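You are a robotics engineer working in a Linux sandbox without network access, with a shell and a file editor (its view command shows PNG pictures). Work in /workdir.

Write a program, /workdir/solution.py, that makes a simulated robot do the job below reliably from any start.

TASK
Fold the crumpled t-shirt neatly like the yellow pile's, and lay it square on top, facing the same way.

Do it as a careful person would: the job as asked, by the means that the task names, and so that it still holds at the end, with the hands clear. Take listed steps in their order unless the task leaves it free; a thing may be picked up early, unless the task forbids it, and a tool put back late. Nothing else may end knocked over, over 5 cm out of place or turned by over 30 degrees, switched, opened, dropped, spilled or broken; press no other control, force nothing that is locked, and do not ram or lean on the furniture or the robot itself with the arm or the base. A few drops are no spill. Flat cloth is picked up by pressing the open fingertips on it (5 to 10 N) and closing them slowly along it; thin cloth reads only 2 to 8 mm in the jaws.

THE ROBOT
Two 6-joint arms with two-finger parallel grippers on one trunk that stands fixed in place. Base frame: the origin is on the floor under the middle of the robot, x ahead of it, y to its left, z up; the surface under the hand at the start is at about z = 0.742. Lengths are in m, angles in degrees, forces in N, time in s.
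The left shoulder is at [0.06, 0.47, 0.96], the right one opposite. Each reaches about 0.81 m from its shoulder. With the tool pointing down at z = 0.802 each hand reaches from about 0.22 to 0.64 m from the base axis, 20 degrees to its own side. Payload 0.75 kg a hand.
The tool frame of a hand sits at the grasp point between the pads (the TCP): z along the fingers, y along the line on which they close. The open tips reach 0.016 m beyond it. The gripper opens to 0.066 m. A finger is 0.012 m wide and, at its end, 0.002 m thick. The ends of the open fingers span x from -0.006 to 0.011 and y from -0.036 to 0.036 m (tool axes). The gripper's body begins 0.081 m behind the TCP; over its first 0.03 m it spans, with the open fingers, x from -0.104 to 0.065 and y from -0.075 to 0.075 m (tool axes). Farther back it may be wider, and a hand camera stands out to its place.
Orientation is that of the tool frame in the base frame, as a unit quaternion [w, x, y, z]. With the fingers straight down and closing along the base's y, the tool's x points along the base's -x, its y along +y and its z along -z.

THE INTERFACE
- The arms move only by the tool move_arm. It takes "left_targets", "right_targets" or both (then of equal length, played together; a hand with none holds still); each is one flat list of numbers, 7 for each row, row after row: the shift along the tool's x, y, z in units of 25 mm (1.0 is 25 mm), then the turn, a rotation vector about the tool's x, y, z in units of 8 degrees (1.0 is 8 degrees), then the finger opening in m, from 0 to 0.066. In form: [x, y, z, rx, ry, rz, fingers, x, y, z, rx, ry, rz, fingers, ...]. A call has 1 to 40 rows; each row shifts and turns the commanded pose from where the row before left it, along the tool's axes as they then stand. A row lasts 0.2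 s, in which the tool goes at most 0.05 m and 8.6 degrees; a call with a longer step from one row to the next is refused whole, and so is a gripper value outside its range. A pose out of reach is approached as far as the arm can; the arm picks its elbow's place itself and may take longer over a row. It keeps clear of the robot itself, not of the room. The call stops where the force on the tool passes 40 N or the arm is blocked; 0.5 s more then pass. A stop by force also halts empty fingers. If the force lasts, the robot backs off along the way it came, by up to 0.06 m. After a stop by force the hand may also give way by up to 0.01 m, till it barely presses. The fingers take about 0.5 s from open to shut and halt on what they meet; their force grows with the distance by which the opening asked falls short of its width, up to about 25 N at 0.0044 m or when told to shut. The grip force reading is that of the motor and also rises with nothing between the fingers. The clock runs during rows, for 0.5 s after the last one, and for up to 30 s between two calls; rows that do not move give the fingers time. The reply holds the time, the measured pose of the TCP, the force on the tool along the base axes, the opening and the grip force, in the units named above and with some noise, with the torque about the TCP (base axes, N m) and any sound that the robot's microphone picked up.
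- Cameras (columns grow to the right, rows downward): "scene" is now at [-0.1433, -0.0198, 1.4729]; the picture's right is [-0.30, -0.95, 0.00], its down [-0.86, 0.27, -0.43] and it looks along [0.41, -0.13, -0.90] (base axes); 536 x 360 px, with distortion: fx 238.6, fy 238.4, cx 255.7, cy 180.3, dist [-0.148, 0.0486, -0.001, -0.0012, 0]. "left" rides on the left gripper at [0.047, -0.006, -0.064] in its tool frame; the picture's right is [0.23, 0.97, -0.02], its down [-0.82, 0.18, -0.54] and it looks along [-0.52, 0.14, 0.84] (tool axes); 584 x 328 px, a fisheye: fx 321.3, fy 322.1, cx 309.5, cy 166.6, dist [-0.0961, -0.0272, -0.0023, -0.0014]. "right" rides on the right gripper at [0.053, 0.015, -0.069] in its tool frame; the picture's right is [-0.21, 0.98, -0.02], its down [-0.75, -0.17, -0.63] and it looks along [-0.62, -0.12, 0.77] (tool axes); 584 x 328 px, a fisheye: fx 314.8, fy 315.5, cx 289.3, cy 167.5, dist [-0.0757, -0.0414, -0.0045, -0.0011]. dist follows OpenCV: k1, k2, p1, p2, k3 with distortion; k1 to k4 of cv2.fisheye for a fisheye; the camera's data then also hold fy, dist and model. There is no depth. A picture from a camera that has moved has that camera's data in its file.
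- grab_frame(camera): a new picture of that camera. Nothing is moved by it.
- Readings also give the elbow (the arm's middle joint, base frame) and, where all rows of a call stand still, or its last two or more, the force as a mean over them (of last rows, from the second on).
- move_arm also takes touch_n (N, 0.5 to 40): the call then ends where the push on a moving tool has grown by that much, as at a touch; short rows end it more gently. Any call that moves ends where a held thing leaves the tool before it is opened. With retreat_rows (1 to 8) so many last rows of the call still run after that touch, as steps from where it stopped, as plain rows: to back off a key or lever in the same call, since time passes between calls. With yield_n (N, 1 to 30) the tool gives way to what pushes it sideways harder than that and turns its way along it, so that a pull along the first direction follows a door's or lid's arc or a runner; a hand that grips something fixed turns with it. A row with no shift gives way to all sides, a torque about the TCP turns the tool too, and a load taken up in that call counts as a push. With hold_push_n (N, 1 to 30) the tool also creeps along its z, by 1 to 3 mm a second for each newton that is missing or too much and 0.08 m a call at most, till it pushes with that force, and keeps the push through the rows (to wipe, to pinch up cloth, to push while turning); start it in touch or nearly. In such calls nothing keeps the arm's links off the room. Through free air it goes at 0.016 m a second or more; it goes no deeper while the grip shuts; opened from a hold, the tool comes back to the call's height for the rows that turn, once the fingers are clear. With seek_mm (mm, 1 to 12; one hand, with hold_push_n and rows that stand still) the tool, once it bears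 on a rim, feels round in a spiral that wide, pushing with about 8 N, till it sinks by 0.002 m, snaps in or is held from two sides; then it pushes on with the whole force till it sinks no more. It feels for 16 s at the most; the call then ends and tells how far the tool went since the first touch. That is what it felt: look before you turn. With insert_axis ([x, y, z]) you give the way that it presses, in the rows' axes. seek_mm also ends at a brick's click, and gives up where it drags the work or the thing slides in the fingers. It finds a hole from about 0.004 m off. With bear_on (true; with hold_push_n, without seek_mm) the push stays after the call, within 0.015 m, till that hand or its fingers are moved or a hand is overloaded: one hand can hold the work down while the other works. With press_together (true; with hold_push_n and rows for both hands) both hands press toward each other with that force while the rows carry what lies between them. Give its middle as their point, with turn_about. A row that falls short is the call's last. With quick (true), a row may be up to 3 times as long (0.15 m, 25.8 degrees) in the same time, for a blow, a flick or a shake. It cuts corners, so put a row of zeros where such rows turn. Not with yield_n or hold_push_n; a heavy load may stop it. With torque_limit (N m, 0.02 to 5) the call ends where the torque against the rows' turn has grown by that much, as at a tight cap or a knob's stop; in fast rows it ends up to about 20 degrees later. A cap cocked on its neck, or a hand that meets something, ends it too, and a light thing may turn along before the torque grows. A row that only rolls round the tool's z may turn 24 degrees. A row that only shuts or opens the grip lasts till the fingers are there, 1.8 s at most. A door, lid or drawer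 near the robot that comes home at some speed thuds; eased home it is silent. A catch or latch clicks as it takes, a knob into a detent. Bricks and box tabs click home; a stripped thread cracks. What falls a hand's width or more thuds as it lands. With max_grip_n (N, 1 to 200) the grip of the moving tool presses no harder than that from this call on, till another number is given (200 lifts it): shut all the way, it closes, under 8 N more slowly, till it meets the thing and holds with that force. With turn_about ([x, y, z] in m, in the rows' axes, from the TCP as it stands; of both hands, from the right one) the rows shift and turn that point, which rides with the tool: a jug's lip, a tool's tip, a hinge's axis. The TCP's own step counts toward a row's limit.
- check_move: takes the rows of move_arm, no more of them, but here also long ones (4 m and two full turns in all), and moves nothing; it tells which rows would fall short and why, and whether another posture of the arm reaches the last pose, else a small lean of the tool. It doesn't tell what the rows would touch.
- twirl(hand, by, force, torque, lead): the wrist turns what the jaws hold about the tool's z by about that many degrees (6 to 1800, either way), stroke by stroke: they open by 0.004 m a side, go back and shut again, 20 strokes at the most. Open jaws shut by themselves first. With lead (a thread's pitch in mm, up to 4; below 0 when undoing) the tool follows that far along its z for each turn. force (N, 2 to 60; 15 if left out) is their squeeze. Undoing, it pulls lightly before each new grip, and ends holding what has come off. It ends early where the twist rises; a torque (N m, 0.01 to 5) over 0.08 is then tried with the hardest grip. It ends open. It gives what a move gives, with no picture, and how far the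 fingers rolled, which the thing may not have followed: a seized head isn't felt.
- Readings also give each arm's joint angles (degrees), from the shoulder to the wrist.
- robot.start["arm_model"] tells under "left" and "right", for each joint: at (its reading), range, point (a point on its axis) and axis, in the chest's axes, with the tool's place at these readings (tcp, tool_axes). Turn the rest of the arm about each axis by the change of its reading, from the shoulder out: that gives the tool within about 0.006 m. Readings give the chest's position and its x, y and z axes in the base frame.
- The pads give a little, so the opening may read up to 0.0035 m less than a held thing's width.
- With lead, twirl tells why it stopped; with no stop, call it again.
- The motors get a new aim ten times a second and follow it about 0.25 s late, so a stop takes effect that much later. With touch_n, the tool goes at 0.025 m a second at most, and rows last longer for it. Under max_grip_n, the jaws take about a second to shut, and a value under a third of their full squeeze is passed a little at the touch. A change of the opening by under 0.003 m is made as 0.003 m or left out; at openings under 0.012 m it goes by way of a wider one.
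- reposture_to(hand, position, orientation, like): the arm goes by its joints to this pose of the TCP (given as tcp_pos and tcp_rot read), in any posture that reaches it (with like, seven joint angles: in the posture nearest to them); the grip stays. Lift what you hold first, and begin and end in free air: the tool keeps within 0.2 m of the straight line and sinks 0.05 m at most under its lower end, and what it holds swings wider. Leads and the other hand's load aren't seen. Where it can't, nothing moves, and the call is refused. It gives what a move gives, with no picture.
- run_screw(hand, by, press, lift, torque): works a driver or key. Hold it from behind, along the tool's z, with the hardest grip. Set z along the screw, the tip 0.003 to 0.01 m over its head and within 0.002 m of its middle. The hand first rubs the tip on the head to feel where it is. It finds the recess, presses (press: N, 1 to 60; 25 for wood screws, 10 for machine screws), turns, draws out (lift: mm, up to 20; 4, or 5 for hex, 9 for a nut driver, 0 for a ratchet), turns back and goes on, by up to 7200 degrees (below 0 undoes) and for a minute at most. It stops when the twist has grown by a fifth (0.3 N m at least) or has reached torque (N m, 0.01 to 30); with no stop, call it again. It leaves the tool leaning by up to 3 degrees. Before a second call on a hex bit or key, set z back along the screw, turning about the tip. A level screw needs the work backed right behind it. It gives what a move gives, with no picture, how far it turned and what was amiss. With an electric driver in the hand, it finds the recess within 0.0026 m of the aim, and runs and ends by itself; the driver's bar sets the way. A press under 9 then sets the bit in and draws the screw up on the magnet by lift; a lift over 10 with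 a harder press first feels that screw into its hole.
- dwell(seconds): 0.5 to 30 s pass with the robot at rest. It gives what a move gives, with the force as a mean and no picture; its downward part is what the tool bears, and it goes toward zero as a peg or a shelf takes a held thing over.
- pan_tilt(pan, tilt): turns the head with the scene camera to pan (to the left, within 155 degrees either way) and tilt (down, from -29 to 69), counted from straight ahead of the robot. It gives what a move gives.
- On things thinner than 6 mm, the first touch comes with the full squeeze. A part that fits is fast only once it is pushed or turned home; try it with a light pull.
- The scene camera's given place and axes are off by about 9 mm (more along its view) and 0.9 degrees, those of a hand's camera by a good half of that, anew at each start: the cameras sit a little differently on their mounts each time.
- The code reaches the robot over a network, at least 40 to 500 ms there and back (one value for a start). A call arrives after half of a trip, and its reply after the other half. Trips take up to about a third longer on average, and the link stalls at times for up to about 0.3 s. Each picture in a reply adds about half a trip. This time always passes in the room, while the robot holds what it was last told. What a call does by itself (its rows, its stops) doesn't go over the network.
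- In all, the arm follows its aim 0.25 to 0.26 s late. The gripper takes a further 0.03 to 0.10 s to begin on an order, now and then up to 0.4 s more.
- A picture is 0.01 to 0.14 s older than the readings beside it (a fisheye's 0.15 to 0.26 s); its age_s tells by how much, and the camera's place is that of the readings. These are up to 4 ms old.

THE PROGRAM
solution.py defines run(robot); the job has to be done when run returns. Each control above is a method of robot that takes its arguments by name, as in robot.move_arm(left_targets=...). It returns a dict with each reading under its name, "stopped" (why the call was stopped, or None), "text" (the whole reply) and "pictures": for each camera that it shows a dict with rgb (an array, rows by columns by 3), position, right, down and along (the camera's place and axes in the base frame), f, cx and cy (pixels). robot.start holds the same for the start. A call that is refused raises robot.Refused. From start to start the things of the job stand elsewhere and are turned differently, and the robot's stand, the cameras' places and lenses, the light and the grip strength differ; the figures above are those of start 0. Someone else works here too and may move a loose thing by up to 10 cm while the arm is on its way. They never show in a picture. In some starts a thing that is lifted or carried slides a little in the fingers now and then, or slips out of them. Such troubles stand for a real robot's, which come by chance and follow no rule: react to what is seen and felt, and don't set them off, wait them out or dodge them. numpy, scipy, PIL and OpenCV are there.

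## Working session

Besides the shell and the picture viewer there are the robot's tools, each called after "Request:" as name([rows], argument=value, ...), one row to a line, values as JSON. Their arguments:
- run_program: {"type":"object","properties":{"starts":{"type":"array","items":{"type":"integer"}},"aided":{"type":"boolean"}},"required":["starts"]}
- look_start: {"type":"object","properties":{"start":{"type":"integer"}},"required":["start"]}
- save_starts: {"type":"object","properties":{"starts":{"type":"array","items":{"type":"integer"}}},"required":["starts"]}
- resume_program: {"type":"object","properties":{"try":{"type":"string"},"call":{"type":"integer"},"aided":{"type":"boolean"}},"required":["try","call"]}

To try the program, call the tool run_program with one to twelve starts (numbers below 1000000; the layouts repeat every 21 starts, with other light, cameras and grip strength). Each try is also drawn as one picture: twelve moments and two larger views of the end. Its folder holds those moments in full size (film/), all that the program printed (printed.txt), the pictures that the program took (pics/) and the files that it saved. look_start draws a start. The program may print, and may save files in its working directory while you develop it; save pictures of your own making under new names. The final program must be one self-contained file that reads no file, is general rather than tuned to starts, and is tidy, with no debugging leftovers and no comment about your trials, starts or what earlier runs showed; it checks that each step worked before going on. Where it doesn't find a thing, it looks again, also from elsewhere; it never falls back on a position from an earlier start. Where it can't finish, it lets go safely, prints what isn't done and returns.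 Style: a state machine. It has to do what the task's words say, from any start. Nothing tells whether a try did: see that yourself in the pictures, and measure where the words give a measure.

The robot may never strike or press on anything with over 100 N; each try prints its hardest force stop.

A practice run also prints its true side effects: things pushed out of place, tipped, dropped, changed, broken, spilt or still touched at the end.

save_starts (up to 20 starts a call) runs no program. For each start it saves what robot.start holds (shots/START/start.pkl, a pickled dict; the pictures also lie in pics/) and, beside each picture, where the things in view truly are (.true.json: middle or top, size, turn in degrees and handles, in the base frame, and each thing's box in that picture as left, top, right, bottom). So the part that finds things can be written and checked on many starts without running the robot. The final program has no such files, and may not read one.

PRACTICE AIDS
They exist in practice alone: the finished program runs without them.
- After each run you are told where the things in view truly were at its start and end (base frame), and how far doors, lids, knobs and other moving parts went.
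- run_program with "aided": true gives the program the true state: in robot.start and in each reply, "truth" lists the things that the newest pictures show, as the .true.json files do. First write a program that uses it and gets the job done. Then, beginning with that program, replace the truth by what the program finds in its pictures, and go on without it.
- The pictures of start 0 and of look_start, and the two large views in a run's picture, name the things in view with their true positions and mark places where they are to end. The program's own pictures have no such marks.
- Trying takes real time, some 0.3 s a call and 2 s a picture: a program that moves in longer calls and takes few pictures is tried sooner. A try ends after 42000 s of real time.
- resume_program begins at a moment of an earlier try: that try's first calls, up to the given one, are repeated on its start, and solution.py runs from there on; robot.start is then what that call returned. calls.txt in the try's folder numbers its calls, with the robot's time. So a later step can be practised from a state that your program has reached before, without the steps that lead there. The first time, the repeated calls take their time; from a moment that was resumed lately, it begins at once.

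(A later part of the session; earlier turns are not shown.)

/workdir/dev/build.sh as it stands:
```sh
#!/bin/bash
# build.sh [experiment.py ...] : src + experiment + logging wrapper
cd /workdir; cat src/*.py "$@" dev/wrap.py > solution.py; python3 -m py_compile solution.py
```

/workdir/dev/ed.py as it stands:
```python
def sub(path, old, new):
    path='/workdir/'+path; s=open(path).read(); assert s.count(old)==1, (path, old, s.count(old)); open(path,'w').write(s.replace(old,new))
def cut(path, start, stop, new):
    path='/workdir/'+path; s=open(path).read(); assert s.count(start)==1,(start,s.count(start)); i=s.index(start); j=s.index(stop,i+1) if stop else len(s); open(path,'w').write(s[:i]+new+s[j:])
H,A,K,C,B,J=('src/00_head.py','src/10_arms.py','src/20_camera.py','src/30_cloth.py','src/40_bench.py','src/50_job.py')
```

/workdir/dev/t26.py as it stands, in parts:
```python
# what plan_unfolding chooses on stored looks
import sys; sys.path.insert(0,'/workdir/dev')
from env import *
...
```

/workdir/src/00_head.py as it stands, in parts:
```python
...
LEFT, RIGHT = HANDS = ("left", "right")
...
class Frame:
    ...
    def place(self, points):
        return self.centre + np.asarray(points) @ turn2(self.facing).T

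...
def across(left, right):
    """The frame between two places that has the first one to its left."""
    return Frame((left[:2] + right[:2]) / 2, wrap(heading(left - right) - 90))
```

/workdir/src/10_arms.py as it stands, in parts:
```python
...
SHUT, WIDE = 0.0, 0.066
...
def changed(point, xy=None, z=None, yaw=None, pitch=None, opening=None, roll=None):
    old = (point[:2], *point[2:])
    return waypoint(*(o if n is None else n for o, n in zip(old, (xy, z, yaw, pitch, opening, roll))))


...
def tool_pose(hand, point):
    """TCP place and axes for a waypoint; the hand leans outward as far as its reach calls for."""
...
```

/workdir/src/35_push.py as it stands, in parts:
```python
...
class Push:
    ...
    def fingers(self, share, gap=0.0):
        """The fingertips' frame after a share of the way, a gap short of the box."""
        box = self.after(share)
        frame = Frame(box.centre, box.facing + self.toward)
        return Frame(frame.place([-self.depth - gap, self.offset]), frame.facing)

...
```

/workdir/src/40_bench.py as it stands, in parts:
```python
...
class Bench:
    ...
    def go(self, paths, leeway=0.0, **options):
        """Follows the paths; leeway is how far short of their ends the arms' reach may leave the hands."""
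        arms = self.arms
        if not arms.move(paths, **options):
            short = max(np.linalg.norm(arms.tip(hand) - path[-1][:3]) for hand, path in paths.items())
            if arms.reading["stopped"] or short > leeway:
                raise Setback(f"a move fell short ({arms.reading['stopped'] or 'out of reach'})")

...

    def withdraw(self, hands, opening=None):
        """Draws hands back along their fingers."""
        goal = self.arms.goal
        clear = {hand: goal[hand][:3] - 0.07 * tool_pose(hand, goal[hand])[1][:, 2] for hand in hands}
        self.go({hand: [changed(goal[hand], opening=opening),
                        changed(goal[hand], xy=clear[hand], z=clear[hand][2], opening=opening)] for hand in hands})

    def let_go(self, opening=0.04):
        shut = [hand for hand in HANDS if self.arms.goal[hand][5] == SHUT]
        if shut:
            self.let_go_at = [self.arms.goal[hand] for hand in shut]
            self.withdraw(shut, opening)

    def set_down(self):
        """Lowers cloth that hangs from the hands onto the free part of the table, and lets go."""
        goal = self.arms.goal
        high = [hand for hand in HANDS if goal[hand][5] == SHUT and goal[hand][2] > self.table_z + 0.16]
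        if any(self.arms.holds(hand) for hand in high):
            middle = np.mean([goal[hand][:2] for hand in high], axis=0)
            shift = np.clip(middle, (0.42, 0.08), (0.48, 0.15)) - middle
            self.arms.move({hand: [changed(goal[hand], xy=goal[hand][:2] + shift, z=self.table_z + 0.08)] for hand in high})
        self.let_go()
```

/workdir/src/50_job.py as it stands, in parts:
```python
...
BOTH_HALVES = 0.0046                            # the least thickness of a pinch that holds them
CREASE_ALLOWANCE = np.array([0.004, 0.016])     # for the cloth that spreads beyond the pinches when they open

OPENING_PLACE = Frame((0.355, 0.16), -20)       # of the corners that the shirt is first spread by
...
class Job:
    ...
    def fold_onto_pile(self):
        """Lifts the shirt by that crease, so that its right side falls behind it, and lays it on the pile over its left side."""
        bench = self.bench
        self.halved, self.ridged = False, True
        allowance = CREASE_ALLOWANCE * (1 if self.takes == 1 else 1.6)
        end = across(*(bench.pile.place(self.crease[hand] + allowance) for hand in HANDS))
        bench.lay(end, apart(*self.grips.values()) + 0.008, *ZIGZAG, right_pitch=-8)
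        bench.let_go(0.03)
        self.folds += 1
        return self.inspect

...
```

```bash
cd /workdir; cat src/30_cloth.py; cat dev/wrap.py
```

```text
# ---------------------------------------------------------------- the table from above

CELL = 0.0025
GRID = np.stack(np.meshgrid(np.arange(0.12, 1.0, CELL), np.arange(-0.82, 0.72, CELL), indexing="ij"), -1)


def cells_to_xy(cells):
    """Base-frame places of OpenCV (column, row) points of a top view."""
    return GRID[0, 0] + np.reshape(cells, (-1, 2))[:, ::-1] * CELL


def filled(polygon):
    cells = np.round((np.asarray(polygon) - GRID[0, 0])[:, ::-1] / CELL).astype(np.int32)
    return cv2.fillPoly(np.zeros(GRID.shape[:2], np.uint8), [cells], 1) > 0


def grown(mask, cells):
    change = cv2.dilate if cells > 0 else cv2.erode
    return change(mask.astype(np.uint8), disc(abs(cells))) > 0


def blobs(mask, least_area):
    """Connected parts, the largest first."""
    labels, count = ndimage.label(mask)
    sizes = np.bincount(labels.ravel(), minlength=count + 1)[1:] * CELL ** 2
    return [labels == i + 1 for i in np.argsort(-sizes) if sizes[i] >= least_area]


def outline_of(mask):
    contours, _ = cv2.findContours(mask.astype(np.uint8), cv2.RETR_EXTERNAL, cv2.CHAIN_APPROX_NONE)
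    return cells_to_xy(max(contours, key=len))


def hull_of(points):
    return cv2.convexHull(np.asarray(points, np.float32))[:, 0].astype(float)


def area_of(mask):
    return mask.sum() * CELL ** 2


class TopView:
    """A scene picture redrawn on a level plane, sorted by colour."""

    def __init__(self, cam, z):
        self.cam, self.z = cam, z
        uv = project(cam, np.dstack([GRID, np.full(GRID.shape[:2], z)])).astype(np.float32)
        self.rgb = cv2.GaussianBlur(cv2.remap(cam["rgb"].astype(np.float32), uv[..., 0], uv[..., 1], cv2.INTER_LINEAR), (0, 0), 0.7)
        r, g, b = np.moveaxis(self.rgb / (self.rgb.sum(2, keepdims=True) + 15), 2, 0)
        mats = blobs(grown(grown((b - r > 0.06) & (self.rgb[..., 2] > 0.7 * np.percentile(self.rgb[..., 2], 60)), -2), 2), 0.03)
        if not mats:
            raise Lost("the table is not in view")
        mat = np.any(mats, axis=0)
        self.table = filled(hull_of(GRID[mat]))
        warm = (r - b > 0.09) & (g - b > 0.055) & grown(self.table, 4)
        if not warm.any():
            raise Lost("no shirt is in view")
        self.red = (r > 1.35 * np.median(r[warm] / g[warm]) * g) & (r - b > 0.09)
        self.yellow = warm & ~self.red
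        dim = self.rgb[..., 0] < 0.72 * np.median(self.rgb[warm][:, 0])
        self.dark = dim & ~warm & ~self.red & (b - g < np.median((b - g)[mat]) - 0.035)

    def cloth(self, leave_out=None):
        """Pieces of yellow cloth with their prints, the largest first."""
        yellow = self.yellow if leave_out is None else self.yellow & ~leave_out
        pieces = []
        for blob in blobs(grown(grown(yellow, -2), 2), 0.006):
            inside = filled(hull_of(outline_of(blob)))
            printed = grown(grown((self.red | self.dark) & inside, -2), 3) & inside
            piece = ndimage.binary_fill_holes(blob | printed | (yellow & grown(blob, 2)))
            pieces.append(blobs(piece, 0)[0])
        return pieces

    def prints(self, cloth):
        """The chest prints on some cloth, each as a frame at its sun, facing the collar, and the mask of its hills."""
        found = []
        for blob in blobs(self.red & cloth, 0.0003):
            sun = np.array(cv2.minEnclosingCircle(GRID[blob].astype(np.float32))[0])
            hills = blobs(self.dark & grown(cloth, -3) & (np.linalg.norm(GRID - sun, axis=2) < 0.1), 0.0012)
            if hills:
                found.append((Frame(sun, heading(sun - GRID[hills[0]].mean(0))), hills[0]))
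        return found

    def seen_at(self, points, z):
        """Where points of height z appear in this view."""
        eye = self.cam["position"]
        return eye[:2] + (np.asarray(points) - eye[:2]) * (eye[2] - self.z) / (eye[2] - z)


# ---------------------------------------------------------------- the pile

# A folded shirt's top in its own frame (toward the collar, to its left), up to scale.
FOLDED_SIZE = np.array([0.231, 0.191])
FOLDED_HALF = [(0.087, 0.0), (0.101, 0.052), (0.091, 0.064), (0.083, 0.089), (-0.105, 0.089), (-0.115, 0.075)]
FOLDED_OUTLINE = np.array(FOLDED_HALF + [(u, -v) for u, v in FOLDED_HALF[:0:-1]])
PRINT_SUN = np.array([-0.009, 0.0])
PRINT_HILLS = np.array([(-0.074, 0.056), (-0.029, 0.028), (-0.029, 0.014), (-0.048, -0.003), (-0.027, -0.02), (-0.074, -0.059)])


def resampled(polygon, spacing):
    closed = np.vstack([polygon, polygon[:1]])
    return np.vstack([np.linspace(a, b, int(np.linalg.norm(b - a) / spacing) + 1, endpoint=False)
                      for a, b in zip(closed, closed[1:])])


def depth_map(mask):
    """A function that tells how far inside the mask points lie (negative: outside)."""
    inner, outer = (cv2.distanceTransform(m.astype(np.uint8), cv2.DIST_L2, 5) for m in (mask, ~mask))
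    depth = np.where(mask, inner - 0.5, 0.5 - outer).astype(float) * CELL
    return lambda points: ndimage.map_coordinates(depth, ((np.atleast_2d(points) - GRID[0, 0]) / CELL).T, order=1, mode="nearest")


class Box(Frame):
    """A rectangle on the table; its size is length, width."""

    def __init__(self, centre, facing, size):
        super().__init__(centre, facing)
        self.size = np.asarray(size, float)
        self.corners = self.place(self.size / 2 * [(1, 1), (-1, 1), (-1, -1), (1, -1)])

    def gap(self, points):
        """How far points lie outside this rectangle."""
        return (np.abs(self.local(points)) - self.size / 2).max(-1)

    def cover(self, view, low, high):
        """The part of a view taken up by this rectangle between two heights."""
        return filled(hull_of(np.vstack([view.seen_at(self.corners, low), view.seen_at(self.corners, high)])))


def find_piles(view):
    """The folded shirts whose print and outline show in a view of their tops' plane, the clearest first."""
    pieces = view.cloth()
    if not pieces:
        return []
    cloth = np.any(pieces, axis=0)
    in_cloth = depth_map(cloth)
    rim, ridge = resampled(FOLDED_OUTLINE, 0.01), resampled(PRINT_HILLS, 0.008)
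    outward = np.array([unit(v) for v in np.roll(rim, -1, 0) - np.roll(rim, 1, 0)]) @ turn2(-90).T
    found = []
    for sun, hills in view.prints(cloth):
        in_hills = depth_map(hills)
        skyline = outward @ turn2(sun.facing).T @ unit(sun.centre - view.cam["position"][:2]) > 0.15

        def misses(x):
            top, scale = Frame(x[:2], np.degrees(x[2])), x[3]
            depth = in_cloth(top.place(scale * rim))
            return np.r_[np.where(skyline, depth, np.minimum(depth, 0)), in_hills(top.place(scale * ridge)),
                         4 * (top.place(scale * PRINT_SUN) - sun.centre)]

        fit = least_squares(misses, [*sun.centre, np.radians(sun.facing), 1.0], loss="cauchy", f_scale=0.003, x_scale=[1, 1, 10, 10])
        misfit = np.minimum(np.abs(fit.fun), 0.01).mean()
        if misfit < 0.003 and 0.85 < fit.x[3] < 1.15:
            found.append((misfit, Box(fit.x[:2], np.degrees(fit.x[2]), fit.x[3] * FOLDED_SIZE)))
    return [pile for _, pile in sorted(found, key=lambda f: f[0])]


# ---------------------------------------------------------------- the loose shirt

# A flat t-shirt, to within some percent.
SHIRT_LENGTH, SHIRT_WIDTH, SLEEVE_SPAN, SHIRT_AREA = 0.41, 0.295, 0.45, 0.128


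class Shirt:
    """The loose shirt as a top view shows it."""

    def __init__(self, view, mask):
        self.view, self.mask = view, mask
        self.outline, self.area, self.depth, self.centre = outline_of(mask), area_of(mask), depth_map(mask), GRID[mask].mean(0)
        self.sun = next((sun for sun, _ in view.prints(mask)), None)
        self.heaped, self.flat = self.area < 0.45 * SHIRT_AREA, self.area > 0.85 * SHIRT_AREA

    def just_inside(self, point, inset=0.018):
        cloth = GRID[self.mask]
        return point + inset * unit(cloth[np.linalg.norm(cloth - point, axis=1) < 0.05].mean(0) - point)

    def places_near(self, point):
        """A place to pinch and others along the edge around it, the nearest first."""
        others = [self.just_inside(xy) for xy in self.outline[::3] if apart(xy, point) < 0.1]
        return sorted([point] + others, key=lambda xy: apart(xy, point))

    def far_end(self, origin):
        return self.just_inside(self.outline[np.linalg.norm(self.outline - origin, axis=1).argmax()])

    def tips(self):
        """The outline's corners, the sharpest first."""
        share = cv2.filter2D(self.mask.astype(np.float32), -1, disc(12) / disc(12).sum())
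        bluntness = share[tuple(np.round((self.outline - GRID[0, 0]) / CELL).astype(int).T)]
        tips = []
        for point in self.outline[np.argsort(bluntness)]:
            if len(tips) < 7 and all(np.linalg.norm(point - tip) > 0.07 for tip in tips):
                tips.append(point)
        return tips

    def corners(self):
        return [self.just_inside(tip) for tip in self.tips()[:5]]

    def corner_near(self, point):
        return min(self.corners(), key=lambda corner: apart(corner, point))

    def side_corners(self):
        """The two of the sharpest corners that lie farthest to either side, the left one first."""
        pairs = itertools.combinations(self.corners()[:3], 2)
        pair = max(pairs, key=lambda p: abs(p[0][1] - p[1][1]) + 0.15 * apart(*p))
        return sorted(pair, key=lambda corner: -corner[1])

    def hem(self):
        """Places just inside the hem's ends, the left one first as seen toward the collar; None if it doesn't show."""
        def misfit(ends):
            body = across(*ends)
            if self.depth(body.place([0.06, 0]))[0] < 0.03 or body.local(self.outline)[:, 0].max() < 0.58 * SHIRT_LENGTH:
                return np.inf
            sides = np.linspace(ends, ends + 0.1 * direction(body.facing), 8).reshape(-1, 2)
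            ragged = np.abs(self.depth(np.vstack([np.linspace(*ends, 16), sides]))).mean()
            return 2 * ragged + 0.2 * abs(apart(*ends) - SHIRT_WIDTH) + 0.3 * abs(body.local(self.centre)[1])

        ends = min(itertools.permutations(self.tips(), 2), key=misfit, default=None)
        return [self.just_inside(end, 0.027) for end in ends] if ends and misfit(ends) < 0.031 else None

    def right_cuff(self, hem):
        """The corner nearest to where the wearer's right sleeve should end."""
        return self.corner_near(across(*hem).place([0.6 * SHIRT_LENGTH, (1 if self.sun else -1) * SLEEVE_SPAN / 2]))

    def waist(self, below_collar):
        """The left and right ends of the crease that halves the shirt, if it lies flat with its print up."""
        if self.sun is None or not self.flat:
            return None
        body = across(*(self.outline[(self.sun.local(self.outline) @ [-1, side]).argmax()] for side in (1, -1)))
        u, v = body.local(GRID[self.mask]).T
        below_sleeves = v[np.abs(u - 0.36 * u.max()) < CELL]
        left, right = below_sleeves.max(), below_sleeves.min()
        if abs(u.max() - SHIRT_LENGTH) > 0.055 or left - right < 0.91 * SHIRT_WIDTH or abs(body.local(self.sun.centre)[1]) > 0.035:
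            return None
        return body.place([(u.max() - below_collar, left - 0.018), (u.max() - below_collar, right + 0.018)])

    def halved(self, width):
        """The middle panel of a given width, if the shirt lies folded in half with its print up."""
        if self.sun is None or not 0.42 < self.area / SHIRT_AREA < 0.72:
            return None
        u, v = self.sun.local(self.outline).T
        waist = (u < -0.07) & (np.abs(v) < 0.11)
        if waist.sum() < 30:
            return None
        body = Frame(self.sun.centre, self.sun.facing - np.degrees(np.arctan(np.polyfit(v[waist], u[waist], 1)[0])))
        u, v = body.local(self.outline).T
        low, high = np.median(u[waist]), u[np.abs(v) < width / 2].max()
        if min(v.max(), -v.min()) < 0.44 * SHIRT_WIDTH or abs(high - low - 0.54 * SHIRT_LENGTH) > 0.03:
            return None
        return Box(body.place([(low + high) / 2, 0]), body.facing, (high - low, width))

    def mark(self):
        """A frame that rides with a folded shirt, at its print's sun and square to its edges; None if that doesn't show."""
        if self.sun is None:
            return None
        rim = resampled(hull_of(self.outline), 0.004)
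        chords = (np.roll(rim, -8, 0) - rim) @ [1, 1j]
        square = np.degrees(np.angle((chords ** 4 / np.abs(chords) ** 2).sum())) / 4
        return Frame(self.sun.centre, self.sun.facing + wrap(square - self.sun.facing, 90))




# ======== practice logging ========
import pickle as _pickle, time as _time, builtins as _bi
np.set_printoptions(precision=3, suppress=True, linewidth=200)
_EV = []
def print(*a, **k):
    with open('log.txt', 'a') as f: _bi.print(*a, file=f)
def note(kind, **k):
    _EV.append(dict(kind=kind, **k)); _pickle.dump(_EV, open('ev.pkl', 'wb'))
class _Proxy:
    def __init__(s, r): s._r = r; s.n = 0; s.truth = None; s.t = r.start.get('t', 0); s.w0 = _time.time()
    def __getattr__(s, name):
        f = getattr(s._r, name)
        if name in ('start', 'Refused'): return f
        def g(**k):
            r = f(**k); s.n += 1; s.t = r.get('t', s.t)
            if name == 'grab_frame':
                s.truth = r.get('truth')
            if name == 'move_arm':
                hs = [h for h in HANDS if h + '_targets' in k]
                odd = [l for l in r['text'].split('\n') if not l.startswith(('left_', 'right_', 'chest', 'head', 't:', 'left joints', 'right joints', 'stops so far'))]
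                print(f"  #{s.n} t={s.t} w={_time.time()-s.w0:.0f} rows={len(k[hs[0]+'_targets'])//7}", {a: b for a, b in k.items() if 'targets' not in a} or '', odd or '')
                for h in hs:
                    A = _ARMS[0]
                    print('      ', h[0], 'goal', A.goal[h][:5], 'err', np.round((np.array(r[h+'_tcp_pos']) - A.sent[h][0]) * 1e3), 'F', r[h+'_ft_force'], 'M', np.round(A.read_pose(h)[1].T @ r[h+'_moment'], 2).tolist(), 'w', r[h+'_gripper_width'], r[h+'_grasp_force'], 'J', [round(j) for j in r.get(h+'_joint angles', [])])
            return {a: b for a, b in r.items() if a != 'truth'}
        return g
_ARMS = []
_ai = Arms.__init__
def _ai2(s, r): _ai(s, r); _ARMS[:] = [s]
Arms.__init__ = _ai2
_bp = Bench.picture
def _bp2(s):
    c = _bp(s)
    if s.cam is not None:
        import sys
        who = '/'.join(sys._getframe(i).f_code.co_name for i in (3, 2))
        print(f'  picture {len(_EV)} call #{s.robot.n} {who}')
        note('pic', who=who, cam=c, zt=s.table_z, ph=PILE_HEIGHT, off=s.arms.offset, truth=s.robot.truth, n=s.robot.n, t=s.robot.t, goal=dict(s.arms.goal), sent=dict(s.arms.sent),
             pile=None if s.pile is None else (s.pile.centre, s.pile.facing, s.pile.size), memo=_memo())
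    return c
Bench.picture = _bp2
_pi = Bench.pinch
def _pi2(s, grips, *a, **k):
    print('  pinch', grips, a, k); note('pinch', grips={h: (g[:2], *g[2:]) for h, g in grips.items()}); return _pi(s, grips, *a, **k)
Bench.pinch = _pi2
_JOB = []
def _memo():
    if not _JOB: return None
    return {k: (('Box', v.centre, v.facing, v.size) if isinstance(v, Box) else v.copy() if hasattr(v, 'copy') else v) for k, v in _JOB[0].__dict__.items() if k not in ('bench', 'grips')}
def _logged(name):
    f = getattr(Job, name)
    def g(s):
        _JOB[:] = [s]; print('STATE', name, 'call', s.bench.robot.n, 'wall', round(_time.time() - s.bench.robot.w0))
        if name in globals().get('LIMITS', {}) and s.visits[name] > LIMITS[name]: raise Failure('dev limit ' + name)
        return f(s)
    g.__name__ = name; setattr(Job, name, g)
import inspect as _in
for _n, _f in list(vars(Job).items()):
    if _in.isfunction(_f) and _f.__code__.co_argcount == 1 and _n != 'run': _logged(_n)
_ds = Bench.disorder
def _ds2(s, top):
    d = _ds(s, top); p = s.pile; m = top and top.mark(); t = truth_of(s, 'yellow souv')
    print('DISORDER', round(d, 2), m and (p.local(m.centre), round(m.facing - p.facing)),
          t and (round(t[0]['top_z'] - s.table_z - 0.042, 3), np.round(p.local(np.array(t[0]['corners'])[:, :2]) * 1000).astype(int).tolist()))
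    return d
Bench.disorder = _ds2
def truth_of(b, name):
    return [t for t in (b.robot.truth or []) if t['name'].startswith(name)]
_pp = Bench.push_pile
def _pp2(s, p):
    q = p if p.length <= 0.22 else Push(p.box, p.after(0.45))
    try: _pp(s, p)
    finally: print('PUSH', q.toward, round(q.strain, 2), 'len', round(q.length, 2), 'aim', q.end.centre, round(q.end.facing), 'miss', q.end.local(s.pile.centre), round(s.pile.facing - q.end.facing, 1), 'skew', round(s.skew, 1),
                   [(s.pile.local(t['centre'][:2]), round(t['yaw'] + 90 - s.pile.facing)) for t in truth_of(s, 'folded yellow')])
Bench.push_pile = _pp2
_hv = Shirt.halved
def _hv2(s, w):
    b = _hv(s, w); print('HALVED', round(s.area / SHIRT_AREA, 2), b and (b.centre, round(b.facing, 1), b.size, b.local(s.sun.centre))); return b
Shirt.halved = _hv2
_run = run
def run(robot):
    try: _run(_Proxy(robot))
    except Exception:
        import traceback; print(traceback.format_exc()); _bi.print('CRASH')
```

```bash
cd /workdir; cat > /tmp/e.py <<'E'
import sys; sys.path.insert(0,'/workdir/dev')
from ed import *
cut(B,'    def withdraw(','    def set_down','''    def let_go(self, opening=0.04):
        """Opens the shut hands and draws them back along their fingers."""
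        goal = self.arms.goal
        shut = [hand for hand in HANDS if goal[hand][5] == SHUT]
        if shut:
            self.let_go_at = [goal[hand] for hand in shut]
            self.go({hand: [changed(goal[hand], opening=opening)] for hand in shut}, leeway=0.1)
            clear = {hand: goal[hand][:3] - 0.07 * tool_pose(hand, goal[hand])[1][:, 2] for hand in shut}
            self.go({hand: [changed(goal[hand], xy=clear[hand], z=clear[hand][2])] for hand in shut})

''')
E
python3 /tmp/e.py; ls runs | awk -F_ '{print $1}' | uniq -c | tail -14; for r in 045 046 051 052; do for d in $(ls -dv runs/${r}_start* 2>/dev/null); do echo "$d"; grep -E "^(DISORDER|STATE smooth)" $d/log.txt | cut -c1-170; done; done
```

```text
     12 037
     12 039
     12 040
      1 042
      1 043
      1 044
      1 045
     12 046
      1 047
      1 048
      1 049
      1 050
      1 051
     12 052
runs/045_start2
DISORDER 0.91 (array([-0.007, -0.023]), 4) (np.float64(0.042), [[-116, -111], [91, -111], [83, 93], [-102, 77]])
STATE smooth call 102 wall 414
runs/046_start2
DISORDER 1.63 (array([-0.006, -0.01 ]), 11) (np.float64(0.037), [[-169, 55], [-121, -116], [97, -85], [74, 88]])
DISORDER inf None (np.float64(0.042), [[-157, 60], [-110, -114], [88, -92], [75, 87]])
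runs/046_start3
runs/046_start5
runs/046_start8
runs/046_start13
DISORDER 0.35 (array([-0.008,  0.007]), 1) (np.float64(0.038), [[-114, -91], [84, -92], [73, 103], [-131, 79]])
STATE smooth call 154 wall 4304
DISORDER 0.45 (array([-0.011, -0.003]), 3) (np.float64(0.032), [[-116, -105], [81, -99], [76, 94], [-132, 77]])
DISORDER 0.28 (array([-0.011, -0.003]), 3) (np.float64(0.034), [[-117, -103], [83, -101], [73, 95], [-131, 75]])
runs/046_start19
DISORDER 0.25 (array([ 0.005, -0.001]), -1) (np.float64(0.039), [[-93, -93], [93, -98], [102, 92], [-105, 84]])
STATE smooth call 90 wall 2486
DISORDER 0.49 (array([0.005, 0.002]), 0) (np.float64(0.035), [[-96, -105], [94, -100], [102, 92], [-105, 84]])
DISORDER 0.28 (array([0.005, 0.   ]), 0) (np.float64(0.034), [[-100, -102], [90, -103], [103, 89], [-103, 87]])
runs/046_start20
DISORDER 0.42 (array([-0.002, -0.011]), 0) (np.float64(0.036), [[-112, -86], [92, -96], [92, 90], [-115, 91]])
STATE smooth call 80 wall 2110
DISORDER 0.39 (array([-0.005, -0.01 ]), 1) (np.float64(0.035), [[-112, -94], [91, -100], [92, 89], [-115, 91]])
DISORDER 0.25 (array([-0.005, -0.01 ]), 1) (np.float64(0.034), [[-116, 89], [-111, -96], [92, -99], [92, 90]])
runs/046_start23
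DISORDER 0.37 (array([-0.005, -0.003]), 2) (np.float64(0.037), [[-112, -108], [85, -101], [85, 79], [-121, 74]])
STATE smooth call 86 wall 1831
DISORDER 0.61 (array([-0.007, -0.007]), 3) (np.float64(0.032), [[-111, -118], [92, -96], [74, 84], [-122, 73]])
DISORDER 0.53 (array([-0.007, -0.007]), 2) (np.float64(0.032), [[-131, 82], [-121, -107], [84, -85], [76, 86]])
runs/046_start41
DISORDER 0.53 (array([-0.004, -0.002]), 0) (np.float64(0.033), [[-118, -81], [91, -98], [94, 93], [-117, 88]])
STATE smooth call 90 wall 2676
DISORDER 0.49 (array([-0.009, -0.005]), 0) (np.float64(0.033), [[-117, -93], [92, -97], [93, 93], [-117, 90]])
DISORDER 0.24 (array([-0.007, -0.006]), 0) (np.float64(0.032), [[-118, 88], [-119, -94], [89, -102], [92, 88]])
runs/046_start44
DISORDER 0.31 (array([0.002, 0.   ]), 1) (np.float64(0.039), [[-129, 67], [-124, -95], [90, -100], [88, 82]])
STATE smooth call 86 wall 2146
DISORDER 0.69 (array([ 0.   , -0.007]), 0) (np.float64(0.036), [[-117, -115], [89, -113], [93, 74], [-127, 64]])
DISORDER 0.59 (array([ 0.   , -0.007]), 0) (np.float64(0.036), [[-135, 77], [-122, -101], [84, -97], [85, 89]])
runs/046_start62
DISORDER 0.35 (array([ 0.003, -0.003]), 1) (np.float64(0.035), [[-115, -82], [86, -91], [84, 102], [-122, 80]])
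STATE smooth call 80 wall 2135
DISORDER 0.35 (array([ 0.   , -0.001]), 0) (np.float64(0.035), [[-114, -88], [83, -101], [84, 102], [-122, 80]])
DISORDER 0.11 (array([ 0.001, -0.002]), 0) (np.float64(0.035), [[-121, 85], [-116, -84], [81, -99], [83, 102]])
runs/046_start107
DISORDER 2.81 (array([-0.004, -0.003]), 2) (np.float64(0.041), [[-193, -45], [79, -103], [89, 86], [-212, 80]])
runs/051_start107
DISORDER 0.93 (array([-0.001,  0.001]), 2) (np.float64(0.037), [[-108, -123], [77, -108], [93, 87], [-125, 74]])
runs/052_start0
DISORDER 0.39 (array([0.007, 0.005]), -2) (np.float64(0.041), [[-101, -91], [73, -97], [99, 88], [-117, 73]])
STATE smooth call 90 wall 2041
DISORDER 0.85 (array([ 0.003, -0.003]), 0) (np.float64(0.03), [[-105, -113], [73, -111], [89, 92], [-118, 69]])
DISORDER 0.59 (array([ 0.003, -0.003]), 0) (np.float64(0.03), [[-120, 72], [-107, -110], [79, -101], [88, 94]])
runs/052_start2
DISORDER 0.67 (array([-0.002,  0.001]), 5) (np.float64(0.03), [[-119, -105], [90, -98], [79, 93], [-139, 66]])
STATE smooth call 98 wall 2210
DISORDER 0.71 (array([-0.003, -0.003]), 6) (np.float64(0.03), [[-114, -117], [89, -102], [75, 94], [-139, 62]])
DISORDER 0.53 (array([-0.003, -0.003]), 6) (np.float64(0.03), [[-151, 71], [-120, -107], [83, -84], [67, 104]])
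runs/052_start3
runs/052_start6
DISORDER 0.31 (array([ 0.004, -0.   ]), -2) (np.float64(0.041), [[-103, -89], [84, -102], [96, 98], [-117, 78]])
STATE smooth call 126 wall 2507
DISORDER 0.45 (array([ 0.   , -0.002]), -2) (np.float64(0.033), [[-106, -100], [84, -102], [96, 97], [-116, 79]])
DISORDER 0.23 (array([ 0.   , -0.002]), -2) (np.float64(0.033), [[-114, -91], [79, -98], [93, 102], [-120, 86]])
runs/052_start7
DISORDER 0.47 (array([0.006, 0.011]), 2) (np.float64(0.037), [[-106, -79], [99, -72], [82, 105], [-124, 101]])
STATE smooth call 80 wall 1539
DISORDER 0.49 (array([0.004, 0.012]), 2) (np.float64(0.032), [[-108, -93], [80, -96], [81, 105], [-124, 101]])
DISORDER 0.3 (array([0.004, 0.012]), 1) (np.float64(0.033), [[-120, 103], [-109, -88], [78, -97], [86, 104]])
runs/052_start8
DISORDER 0.45 (array([ 0.008, -0.005]), 2) (np.float64(0.041), [[-103, -105], [92, -101], [94, 101], [-107, 76]])
STATE smooth call 151 wall 3065
DISORDER 0.71 (array([ 0.001, -0.003]), 3) (np.float64(0.04), [[-103, -111], [91, -100], [94, 101], [-108, 76]])
DISORDER 0.47 (array([ 0.002, -0.003]), 3) (np.float64(0.04), [[-109, 76], [-104, -115], [90, -97], [82, 106]])
runs/052_start9
DISORDER 0.37 (array([0.005, 0.004]), 2) (np.float64(0.032), [[-112, -92], [94, -100], [85, 104], [-118, 77]])
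STATE smooth call 80 wall 1938
DISORDER 0.4 (array([ 0.004, -0.002]), 3) (np.float64(0.033), [[-113, -102], [100, -96], [84, 102], [-119, 76]])
DISORDER 0.26 (array([ 0.004, -0.003]), 3) (np.float64(0.033), [[-119, 78], [-112, -100], [99, -92], [80, 107]])
runs/052_start12
DISORDER 0.39 (array([-0.002, -0.002]), -1) (np.float64(0.038), [[-105, -83], [93, -94], [87, 101], [-113, 85]])
STATE smooth call 80 wall 1871
DISORDER 0.31 (array([-0.003, -0.006]), 0) (np.float64(0.035), [[-117, -90], [93, -104], [88, 96], [-113, 84]])
DISORDER 0.22 (array([-0.003, -0.005]), 1) (np.float64(0.036), [[-112, 81], [-117, -92], [92, -108], [89, 91]])
runs/052_start15
DISORDER 0.35 (array([0.004, 0.   ]), 0) (np.float64(0.032), [[-103, -87], [96, -90], [94, 107], [-110, 87]])
STATE smooth call 96 wall 2020
DISORDER 0.35 (array([ 0.002, -0.006]), 2) (np.float64(0.033), [[-106, -95], [96, -92], [94, 104], [-112, 85]])
DISORDER 0.24 (array([ 0.002, -0.007]), 2) (np.float64(0.032), [[-110, 83], [-105, -96], [97, -94], [95, 101]])
runs/052_start23
DISORDER 0.6 (array([ 0.   , -0.001]), 5) (np.float64(0.038), [[-130, 67], [-120, -98], [86, -96], [76, 95]])
DISORDER 0.63 (array([ 0.   , -0.001]), 5) (np.float64(0.038), [[-140, 83], [-129, -83], [78, -78], [71, 104]])
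runs/052_start44
DISORDER 0.43 (array([ 0.002, -0.001]), 3) (np.float64(0.036), [[-125, -104], [93, -99], [90, 92], [-138, 71]])
STATE smooth call 88 wall 1965
DISORDER 0.81 (array([ 0.001, -0.005]), 4) (np.float64(0.028), [[-125, -116], [95, -104], [90, 89], [-139, 70]])
DISORDER 0.66 (array([ 0.001, -0.005]), 5) (np.float64(0.028), [[-146, 83], [-133, -104], [88, -90], [81, 103]])
runs/052_start107
DISORDER 0.49 (array([-0.008,  0.002]), 3) (np.float64(0.034), [[-119, 75], [-112, -103], [95, -103], [83, 90]])
STATE smooth call 92 wall 1625
DISORDER 0.67 (array([-0.007, -0.004]), 3) (np.float64(0.035), [[-122, 66], [-111, -115], [94, -108], [83, 87]])
DISORDER 0.59 (array([-0.007, -0.004]), 3) (np.float64(0.034), [[-131, 78], [-120, -101], [86, -98], [75, 98]])
```

```bash
cd /workdir; cat > /tmp/e.py <<'E'
import sys; sys.path.insert(0,'/workdir/dev')
from ed import *
sub(J,'''CREASE_ALLOWANCE = np.array([0.004, 0.016])     # for the cloth that spreads beyond the pinches when they open
''','''# Allowances for the cloth that spreads beyond the pinches when they open, and for what a repeated pinch has gathered.
SPREAD, GATHERED = {LEFT: np.array([0.004, 0.024]), RIGHT: np.array([0.004, 0.019])}, np.array([0.002, 0.01])
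''')
sub(J,'''        allowance = CREASE_ALLOWANCE * (1 if self.takes == 1 else 1.6)
        end = across(*(bench.pile.place(self.crease[hand] + allowance) for hand in HANDS))
''','''        end = across(*(bench.pile.place(self.crease[hand] + SPREAD[hand] + (self.takes > 1) * GATHERED) for hand in HANDS))
''')
E
python3 /tmp/e.py; cat dev/ids.py | head -20; cat > dev/x5.py <<'E'
LIMITS = dict(draw_out=5, fold_onto_pile=2, recover=8, spread_by_hem=7, spread_by_corners=5)
E
dev/build.sh dev/x5.py; r=036_1; python3 dev/mock.py $r:0 $r:1 $r:3 $r:5 $r:7 $r:8 $r:9 $r:10 $r:10 $r:10 $r:12 $r:12 $r:13 $r:14 $r:14 2>&1 | tail -30 | cut -c1-160
```

```text
_IDS = {(240.5, 252.8): 3, (276.4, 270.2): 102, (327.2, 262.5): 54, (315.2, 263.2): 23, (304.4, 263.2): 33, (233.3, 282.4): 8, (232.0, 255.3): 42, (250.0, 252.0): 5, (311.7, 269.2): 17, (309.2, 269.6): 62, (320.2, 278.7): 21, (314.0, 276.4): 9, (284.1, 282.6): 2, (268.2, 274.0): 57, (333.3, 270.8): 11, (233.9, 264.6): 25, (275.8, 273.9): 13, (289.2, 266.2): 6, (295.7, 274.6): 14, (276.6, 264.3): 19, (271.8, 264.7): 119, (254.1, 266.4): 53, (279.3, 284.1): 24, (268.7, 256.4): 104, (268.8, 277.5): 36, (232.8, 282.0): 103, (290.8, 264.9): 111, (322.1, 253.1): 41, (291.0, 266.1): 7, (238.6, 255.7): 0, (264.3, 276.7): 115, (279.2, 276.8): 44, (268.6, 261.2): 22, (248.2, 264.4): 20, (232.4, 268.1): 10, (255.9, 267.3): 18, (306.6, 280.2): 15, (298.2, 273.0): 32, (231.9, 267.5): 12, (278.5, 260.3): 107, (267.3, 256.2): 16, (293.0, 272.8): 4, (238.1, 278.3): 1}
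def which(robot):
    p = robot.start['pictures']['scene']; return _IDS.get((round(float(p['f']), 1), round(float(p['cx']), 1)), -1)
       r goal [  0.368   0.003   0.902  77.617 -12.   ] err [0. 0. 0.] F [0.5, -0.8, -0.3] M [-0.01, 0.02, -0.01] w 0.066 0.0 J [51, 13, 0, 81, 0, 87, 51]
  #91 t=139.6 w=5 rows=4  ['']
       r goal [  0.368   0.003   0.752  77.617 -12.   ] err [0. 0. 0.] F [0.5, -0.8, -0.3] M [-0.02, -0.01, -0.01] w 0.066 0.0 J [51, 13, 0, 81, 0, 87, 51]
  #92 t=142.4 w=5 rows=11  ['']
       r goal [  0.354  -0.238   0.756 109.265 -12.   ] err [ 0. -0.  0.] F [0.5, -0.8, -0.3] M [-0.02, -0.01, -0.01] w 0.066 0.0 J [51, 13, 0, 81, 0, 87, 51]
  #93 t=144.0 w=5 rows=5  ['']
       r goal [  0.346  -0.214   0.892 109.265 -12.   ] err [0. 0. 0.] F [0.5, -0.8, -0.3] M [-0.01, -0.02, -0.01] w 0.066 0.0 J [51, 13, 0, 81, 0, 87, 51]
  #94 t=146.0 w=5 rows=7 {'quick': True} ['']
       r goal [ 0.27 -0.6   1.06  0.    0.  ] err [-0.  0.  0.] F [0.5, -0.8, -0.3] M [-0.01, -0.02, -0.01] w 0.066 0.0 J [51, 13, 0, 81, 0, 87, 51]
  picture 18 call #95 push_pile/look
PUSH -90 0.99 len 0.2 aim [ 0.419 -0.319] 19 miss [-0.011  0.008] 0.3 skew 1.8 []
STATE return_pile call 95 wall 5
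  #96 t=147.4 w=5 rows=4 {'quick': True} ['']
       r goal [ 0.265 -0.352  0.902 17.367  0.   ] err [0. 0. 0.] F [0.5, -0.8, -0.3] M [-0.01, 0.02, -0.01] w 0.066 0.0 J [51, 13, 0, 81, 0, 87, 51]
  #97 t=148.8 w=5 rows=4  ['']
       r goal [ 0.265 -0.352  0.752 17.367  0.   ] err [0. 0. 0.] F [0.5, -0.8, -0.3] M [-0.02, 0.02, -0.01] w 0.066 0.0 J [51, 13, 0, 81, 0, 87, 51]
  #98 t=151.2 w=5 rows=9  ['']
       r goal [ 0.383 -0.277  0.762 -3.324 12.   ] err [0. 0. 0.] F [0.5, -0.8, -0.3] M [-0.02, 0.02, -0.01] w 0.066 0.0 J [51, 13, 0, 81, 0, 87, 51]
  #99 t=152.6 w=5 rows=4  ['']
       r goal [ 0.358 -0.276  0.892 -3.324 12.   ] err [0. 0. 0.] F [0.5, -0.8, -0.3] M [-0.01, 0.02, -0.01] w 0.066 0.0 J [51, 13, 0, 81, 0, 87, 51]
  #100 t=154.4 w=5 rows=6 {'quick': True} ['']
       r goal [ 0.27 -0.6   1.06  0.    0.  ] err [-0.  0.  0.] F [0.5, -0.8, -0.3] M [-0.01, 0.02, -0.01] w 0.066 0.0 J [51, 13, 0, 81, 0, 87, 51]
  picture 19 call #101 push_pile/look
PUSH 0 0.5 len 0.1 aim [ 0.5   -0.291] -2 miss [ 0.004 -0.005] -0.5 skew 1.4 []
STATE return_pile call 101 wall 5
STATE inspect call 101 wall 5
  picture 20 call #102 inspect/look
DISORDER 0.24 (array([-0.009,  0.002]), 0) []
The shirt lies folded on the pile.
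```

Request:
run_program(starts=[2,23,1,3,4,5,10,11,14,16,17,18], aided=true)

```text
start 2: the program ran to its end; ended at 216 s after 116 calls; force stops 0; side effects: none; picture: runs/053_start2/film.png
truly, at the start (base frame, m): yellow souvenir t-shirt middle [0.459, -0.115, 0.768], its own corners (two of the hem, then the upper outer ends) [[0.394, -0.113, 0.741], [0.443, -0.19, 0.741], [0.479, -0.209, 0.741], [0.396, -0.045, 0.741]], the middle of its top edge [0.561, -0.11, 0.741], 20% lying open; folded yellow t-shirt middle [0.445, -0.505, 0.771], turned -88.0 degrees; folded yellow t-shirt middle [0.458, -0.496, 0.75], turned -90.0 degrees
truly, at the end (base frame, m): yellow souvenir t-shirt middle [0.421, -0.516, 0.791], its own corners (two of the hem, then the upper outer ends) [[0.472, -0.512, 0.79], [0.501, -0.6, 0.786], [0.458, -0.498, 0.797], [0.44, -0.525, 0.782]], the middle of its top edge [0.546, -0.5, 0.783], 33% lying open; folded yellow t-shirt middle [0.446, -0.509, 0.771], turned -88.0 degrees; folded yellow t-shirt middle [0.457, -0.504, 0.75], turned -89.0 degrees

start 23: the program ran to its end; ended at 194 s after 116 calls; force stops 0; side effects: none; picture: runs/053_start23/film.png
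truly, at the start (base frame, m): yellow souvenir t-shirt middle [0.459, -0.115, 0.768], its own corners (two of the hem, then the upper outer ends) [[0.394, -0.113, 0.741], [0.443, -0.19, 0.741], [0.479, -0.209, 0.741], [0.396, -0.045, 0.741]], the middle of its top edge [0.561, -0.11, 0.741], 20% lying open; folded yellow t-shirt middle [0.445, -0.505, 0.771], turned -88.0 degrees; folded yellow t-shirt middle [0.458, -0.496, 0.75], turned -90.0 degrees
truly, at the end (base frame, m): yellow souvenir t-shirt middle [0.415, -0.507, 0.793], its own corners (two of the hem, then the upper outer ends) [[0.461, -0.534, 0.787], [0.472, -0.545, 0.796], [0.453, -0.471, 0.791], [0.442, -0.521, 0.782]], the middle of its top edge [0.543, -0.5, 0.783], 30% lying open; folded yellow t-shirt middle [0.447, -0.51, 0.771], turned -87.0 degrees; folded yellow t-shirt middle [0.457, -0.503, 0.75], turned -87.0 degrees

start 1: the program ran to its end; ended at 196 s after 110 calls; force stops 0; side effects: none; picture: runs/053_start1/film.png
truly, at the start (base frame, m): yellow souvenir t-shirt middle [0.494, 0.022, 0.767], its own corners (two of the hem, then the upper outer ends) [[0.432, 0.045, 0.741], [0.454, -0.044, 0.741], [0.482, -0.074, 0.74], [0.456, 0.108, 0.74]], the middle of its top edge [0.592, -0.006, 0.741], 20% lying open; folded yellow t-shirt middle [0.505, -0.301, 0.77], turned -95.0 degrees; folded yellow t-shirt middle [0.515, -0.304, 0.749], turned -98.0 degrees
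truly, at the end (base frame, m): yellow souvenir t-shirt middle [0.505, -0.291, 0.791], its own corners (two of the hem, then the upper outer ends) [[0.597, -0.27, 0.782], [0.581, -0.33, 0.789], [0.521, -0.26, 0.794], [0.537, -0.311, 0.782]], the middle of its top edge [0.621, -0.305, 0.782], 30% lying open

start 3: the program ran to its end; ended at 192 s after 113 calls; force stops 0; side effects: none; picture: runs/053_start3/film.png
truly, at the start (base frame, m): yellow souvenir t-shirt middle [0.492, -0.047, 0.765], its own corners (two of the hem, then the upper outer ends) [[0.428, -0.035, 0.739], [0.464, -0.119, 0.739], [0.496, -0.144, 0.738], [0.441, 0.031, 0.738]], the middle of its top edge [0.593, -0.059, 0.739], 21% lying open
truly, at the end (base frame, m): yellow souvenir t-shirt middle [0.544, -0.428, 0.789], its own corners (two of the hem, then the upper outer ends) [[0.634, -0.394, 0.78], [0.624, -0.471, 0.787], [0.566, -0.406, 0.784], [0.578, -0.445, 0.78]], the middle of its top edge [0.654, -0.431, 0.779], 30% lying open; folded yellow t-shirt middle [0.537, -0.436, 0.768], turned -88.0 degrees

start 4: the program ran to its end; ended at 191 s after 107 calls; force stops 0; side effects: none; picture: runs/053_start4/film.png
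truly, at the start (base frame, m): yellow souvenir t-shirt middle [0.408, -0.011, 0.765], its own corners (two of the hem, then the upper outer ends) [[0.357, 0.03, 0.739], [0.35, -0.061, 0.739], [0.367, -0.098, 0.738], [0.4, 0.082, 0.738]], the middle of its top edge [0.493, -0.068, 0.739], 20% lying open; folded yellow t-shirt middle [0.351, -0.306, 0.768], turned -118.0 degrees; folded yellow t-shirt middle [0.359, -0.303, 0.747], turned -121.0 degrees
truly, at the end (base frame, m): yellow souvenir t-shirt middle [0.339, -0.3, 0.79], its own corners (two of the hem, then the upper outer ends) [[0.439, -0.321, 0.78], [0.389, -0.367, 0.79], [0.367, -0.296, 0.784], [0.358, -0.329, 0.779]], the middle of its top edge [0.437, -0.35, 0.783], 30% lying open; folded yellow t-shirt middle [0.341, -0.306, 0.768], turned -117.0 degrees; folded yellow t-shirt middle [0.348, -0.302, 0.747], turned -116.0 degrees

start 5: the program ran to its end; ended at 249 s after 125 calls; force stops 0; side effects: none; picture: runs/053_start5/film.png
truly, at the start (base frame, m): yellow souvenir t-shirt middle [0.392, -0.124, 0.76], its own corners (two of the hem, then the upper outer ends) [[0.342, -0.082, 0.734], [0.333, -0.174, 0.734], [0.35, -0.211, 0.733], [0.385, -0.031, 0.733]], the middle of its top edge [0.476, -0.182, 0.734], 21% lying open; folded yellow t-shirt middle [0.386, -0.427, 0.763], turned -93.0 degrees; folded yellow t-shirt middle [0.396, -0.427, 0.742], turned -96.0 degrees
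truly, at the end (base frame, m): yellow souvenir t-shirt middle [0.357, -0.407, 0.784], its own corners (two of the hem, then the upper outer ends) [[0.43, -0.399, 0.775], [0.45, -0.462, 0.783], [0.375, -0.371, 0.782], [0.384, -0.435, 0.775]], the middle of its top edge [0.475, -0.422, 0.776], 29% lying open; folded yellow t-shirt middle [0.377, -0.421, 0.763], turned -91.0 degrees; folded yellow t-shirt middle [0.386, -0.422, 0.742], turned -92.0 degrees

start 10: the program ran to its end; ended at 186 s after 107 calls; force stops 0; side effects: none; picture: runs/053_start10/film.png
truly, at the start (base frame, m): yellow souvenir t-shirt middle [0.372, -0.171, 0.768], its own corners (two of the hem, then the upper outer ends) [[0.306, -0.172, 0.742], [0.359, -0.247, 0.742], [0.396, -0.264, 0.741], [0.306, -0.105, 0.741]], the middle of its top edge [0.473, -0.162, 0.742], 20% lying open; folded yellow t-shirt middle [0.323, -0.483, 0.771], turned -114.0 degrees; folded yellow t-shirt middle [0.333, -0.481, 0.75], turned -117.0 degrees
truly, at the end (base frame, m): yellow souvenir t-shirt middle [0.342, -0.473, 0.793], its own corners (two of the hem, then the upper outer ends) [[0.414, -0.492, 0.787], [0.406, -0.56, 0.783], [0.37, -0.456, 0.795], [0.355, -0.498, 0.783]], the middle of its top edge [0.449, -0.523, 0.786], 31% lying open; folded yellow t-shirt middle [0.353, -0.48, 0.771], turned -113.0 degrees; folded yellow t-shirt middle [0.365, -0.484, 0.75], turned -113.0 degrees

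start 11: the program ran to its end; ended at 230 s after 112 calls; force stops 0; side effects: none; picture: runs/053_start11/film.png
truly, at the start (base frame, m): yellow souvenir t-shirt middle [0.437, -0.104, 0.776], its own corners (two of the hem, then the upper outer ends) [[0.372, -0.097, 0.75], [0.414, -0.178, 0.75], [0.449, -0.2, 0.749], [0.38, -0.03, 0.749]], the middle of its top edge [0.538, -0.108, 0.75], 21% lying open; folded yellow t-shirt middle [0.47, -0.344, 0.779], turned -95.0 degrees; folded yellow t-shirt middle [0.48, -0.346, 0.758], turned -98.0 degrees
truly, at the end (base frame, m): yellow souvenir t-shirt middle [0.459, -0.323, 0.801], its own corners (two of the hem, then the upper outer ends) [[0.548, -0.333, 0.791], [0.548, -0.378, 0.791], [0.47, -0.306, 0.798], [0.507, -0.355, 0.791]], the middle of its top edge [0.57, -0.341, 0.797], 28% lying open

start 14: the program ran to its end; ended at 203 s after 113 calls; force stops 0; side effects: none; picture: runs/053_start14/film.png
truly, at the start (base frame, m): yellow souvenir t-shirt middle [0.402, -0.078, 0.777], its own corners (two of the hem, then the upper outer ends) [[0.338, -0.066, 0.751], [0.375, -0.15, 0.751], [0.408, -0.174, 0.75], [0.351, 0.0, 0.75]], the middle of its top edge [0.504, -0.089, 0.751], 20% lying open; folded yellow t-shirt middle [0.465, -0.431, 0.78], turned -105.0 degrees
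truly, at the end (base frame, m): yellow souvenir t-shirt middle [0.448, -0.439, 0.802], its own corners (two of the hem, then the upper outer ends) [[0.539, -0.439, 0.793], [0.526, -0.485, 0.8], [0.47, -0.416, 0.8], [0.466, -0.475, 0.792]], the middle of its top edge [0.558, -0.458, 0.794], 29% lying open; folded yellow t-shirt middle [0.458, -0.441, 0.78], turned -103.0 degrees; folded yellow t-shirt middle [0.458, -0.447, 0.759], turned -100.0 degrees

start 16: the program ran to its end; ended at 166 s after 89 calls; force stops 0; side effects: none; picture: runs/053_start16/film.png
truly, at the start (base frame, m): yellow souvenir t-shirt middle [0.466, -0.033, 0.759], its own corners (two of the hem, then the upper outer ends) [[0.402, -0.019, 0.733], [0.437, -0.104, 0.733], [0.469, -0.129, 0.732], [0.416, 0.046, 0.732]], the middle of its top edge [0.567, -0.046, 0.733], 20% lying open; folded yellow t-shirt middle [0.339, -0.306, 0.762], turned -86.0 degrees; folded yellow t-shirt middle [0.349, -0.302, 0.741], turned -88.0 degrees
truly, at the end (base frame, m): yellow souvenir t-shirt middle [0.324, -0.309, 0.784], its own corners (two of the hem, then the upper outer ends) [[0.403, -0.287, 0.774], [0.407, -0.318, 0.777], [0.351, -0.287, 0.781], [0.341, -0.335, 0.775]], the middle of its top edge [0.443, -0.298, 0.774], 31% lying open; folded yellow t-shirt middle [0.338, -0.311, 0.762], turned -88.0 degrees; folded yellow t-shirt middle [0.346, -0.309, 0.741], turned -88.0 degrees

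start 17: the program ran to its end; ended at 199 s after 113 calls; force stops 0; side effects: none; picture: runs/053_start17/film.png
truly, at the start (base frame, m): yellow souvenir t-shirt middle [0.447, -0.15, 0.766], its own corners (two of the hem, then the upper outer ends) [[0.384, -0.133, 0.739], [0.414, -0.22, 0.739], [0.445, -0.247, 0.739], [0.402, -0.069, 0.739]], the middle of its top edge [0.547, -0.17, 0.739], 21% lying open; folded yellow t-shirt middle [0.463, -0.401, 0.769], turned -97.0 degrees; folded yellow t-shirt middle [0.473, -0.4, 0.748], turned -100.0 degrees
truly, at the end (base frame, m): yellow souvenir t-shirt middle [0.446, -0.398, 0.791], its own corners (two of the hem, then the upper outer ends) [[0.524, -0.409, 0.784], [0.515, -0.461, 0.79], [0.465, -0.389, 0.794], [0.479, -0.425, 0.78]], the middle of its top edge [0.555, -0.424, 0.781], 30% lying open; folded yellow t-shirt middle [0.456, -0.404, 0.769], turned -101.0 degrees; folded yellow t-shirt middle [0.452, -0.404, 0.748], turned -99.0 degrees

start 18: the program ran to its end; ended at 198 s after 107 calls; force stops 0; side effects: none; picture: runs/053_start18/film.png
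truly, at the start (base frame, m): yellow souvenir t-shirt middle [0.464, -0.077, 0.769], its own corners (two of the hem, then the upper outer ends) [[0.399, -0.07, 0.743], [0.442, -0.151, 0.743], [0.476, -0.173, 0.743], [0.408, -0.003, 0.743]], the middle of its top edge [0.566, -0.082, 0.743], 20% lying open; folded yellow t-shirt middle [0.403, -0.37, 0.773], turned -96.0 degrees; folded yellow t-shirt middle [0.413, -0.371, 0.752], turned -99.0 degrees
truly, at the end (base frame, m): yellow souvenir t-shirt middle [0.405, -0.361, 0.792], its own corners (two of the hem, then the upper outer ends) [[0.48, -0.372, 0.785], [0.489, -0.44, 0.785], [0.421, -0.336, 0.792], [0.444, -0.394, 0.784]], the middle of its top edge [0.517, -0.391, 0.786], 30% lying open; folded yellow t-shirt middle [0.408, -0.376, 0.773], turned -101.0 degrees; folded yellow t-shirt middle [0.419, -0.37, 0.752], turned -104.0 degrees
```

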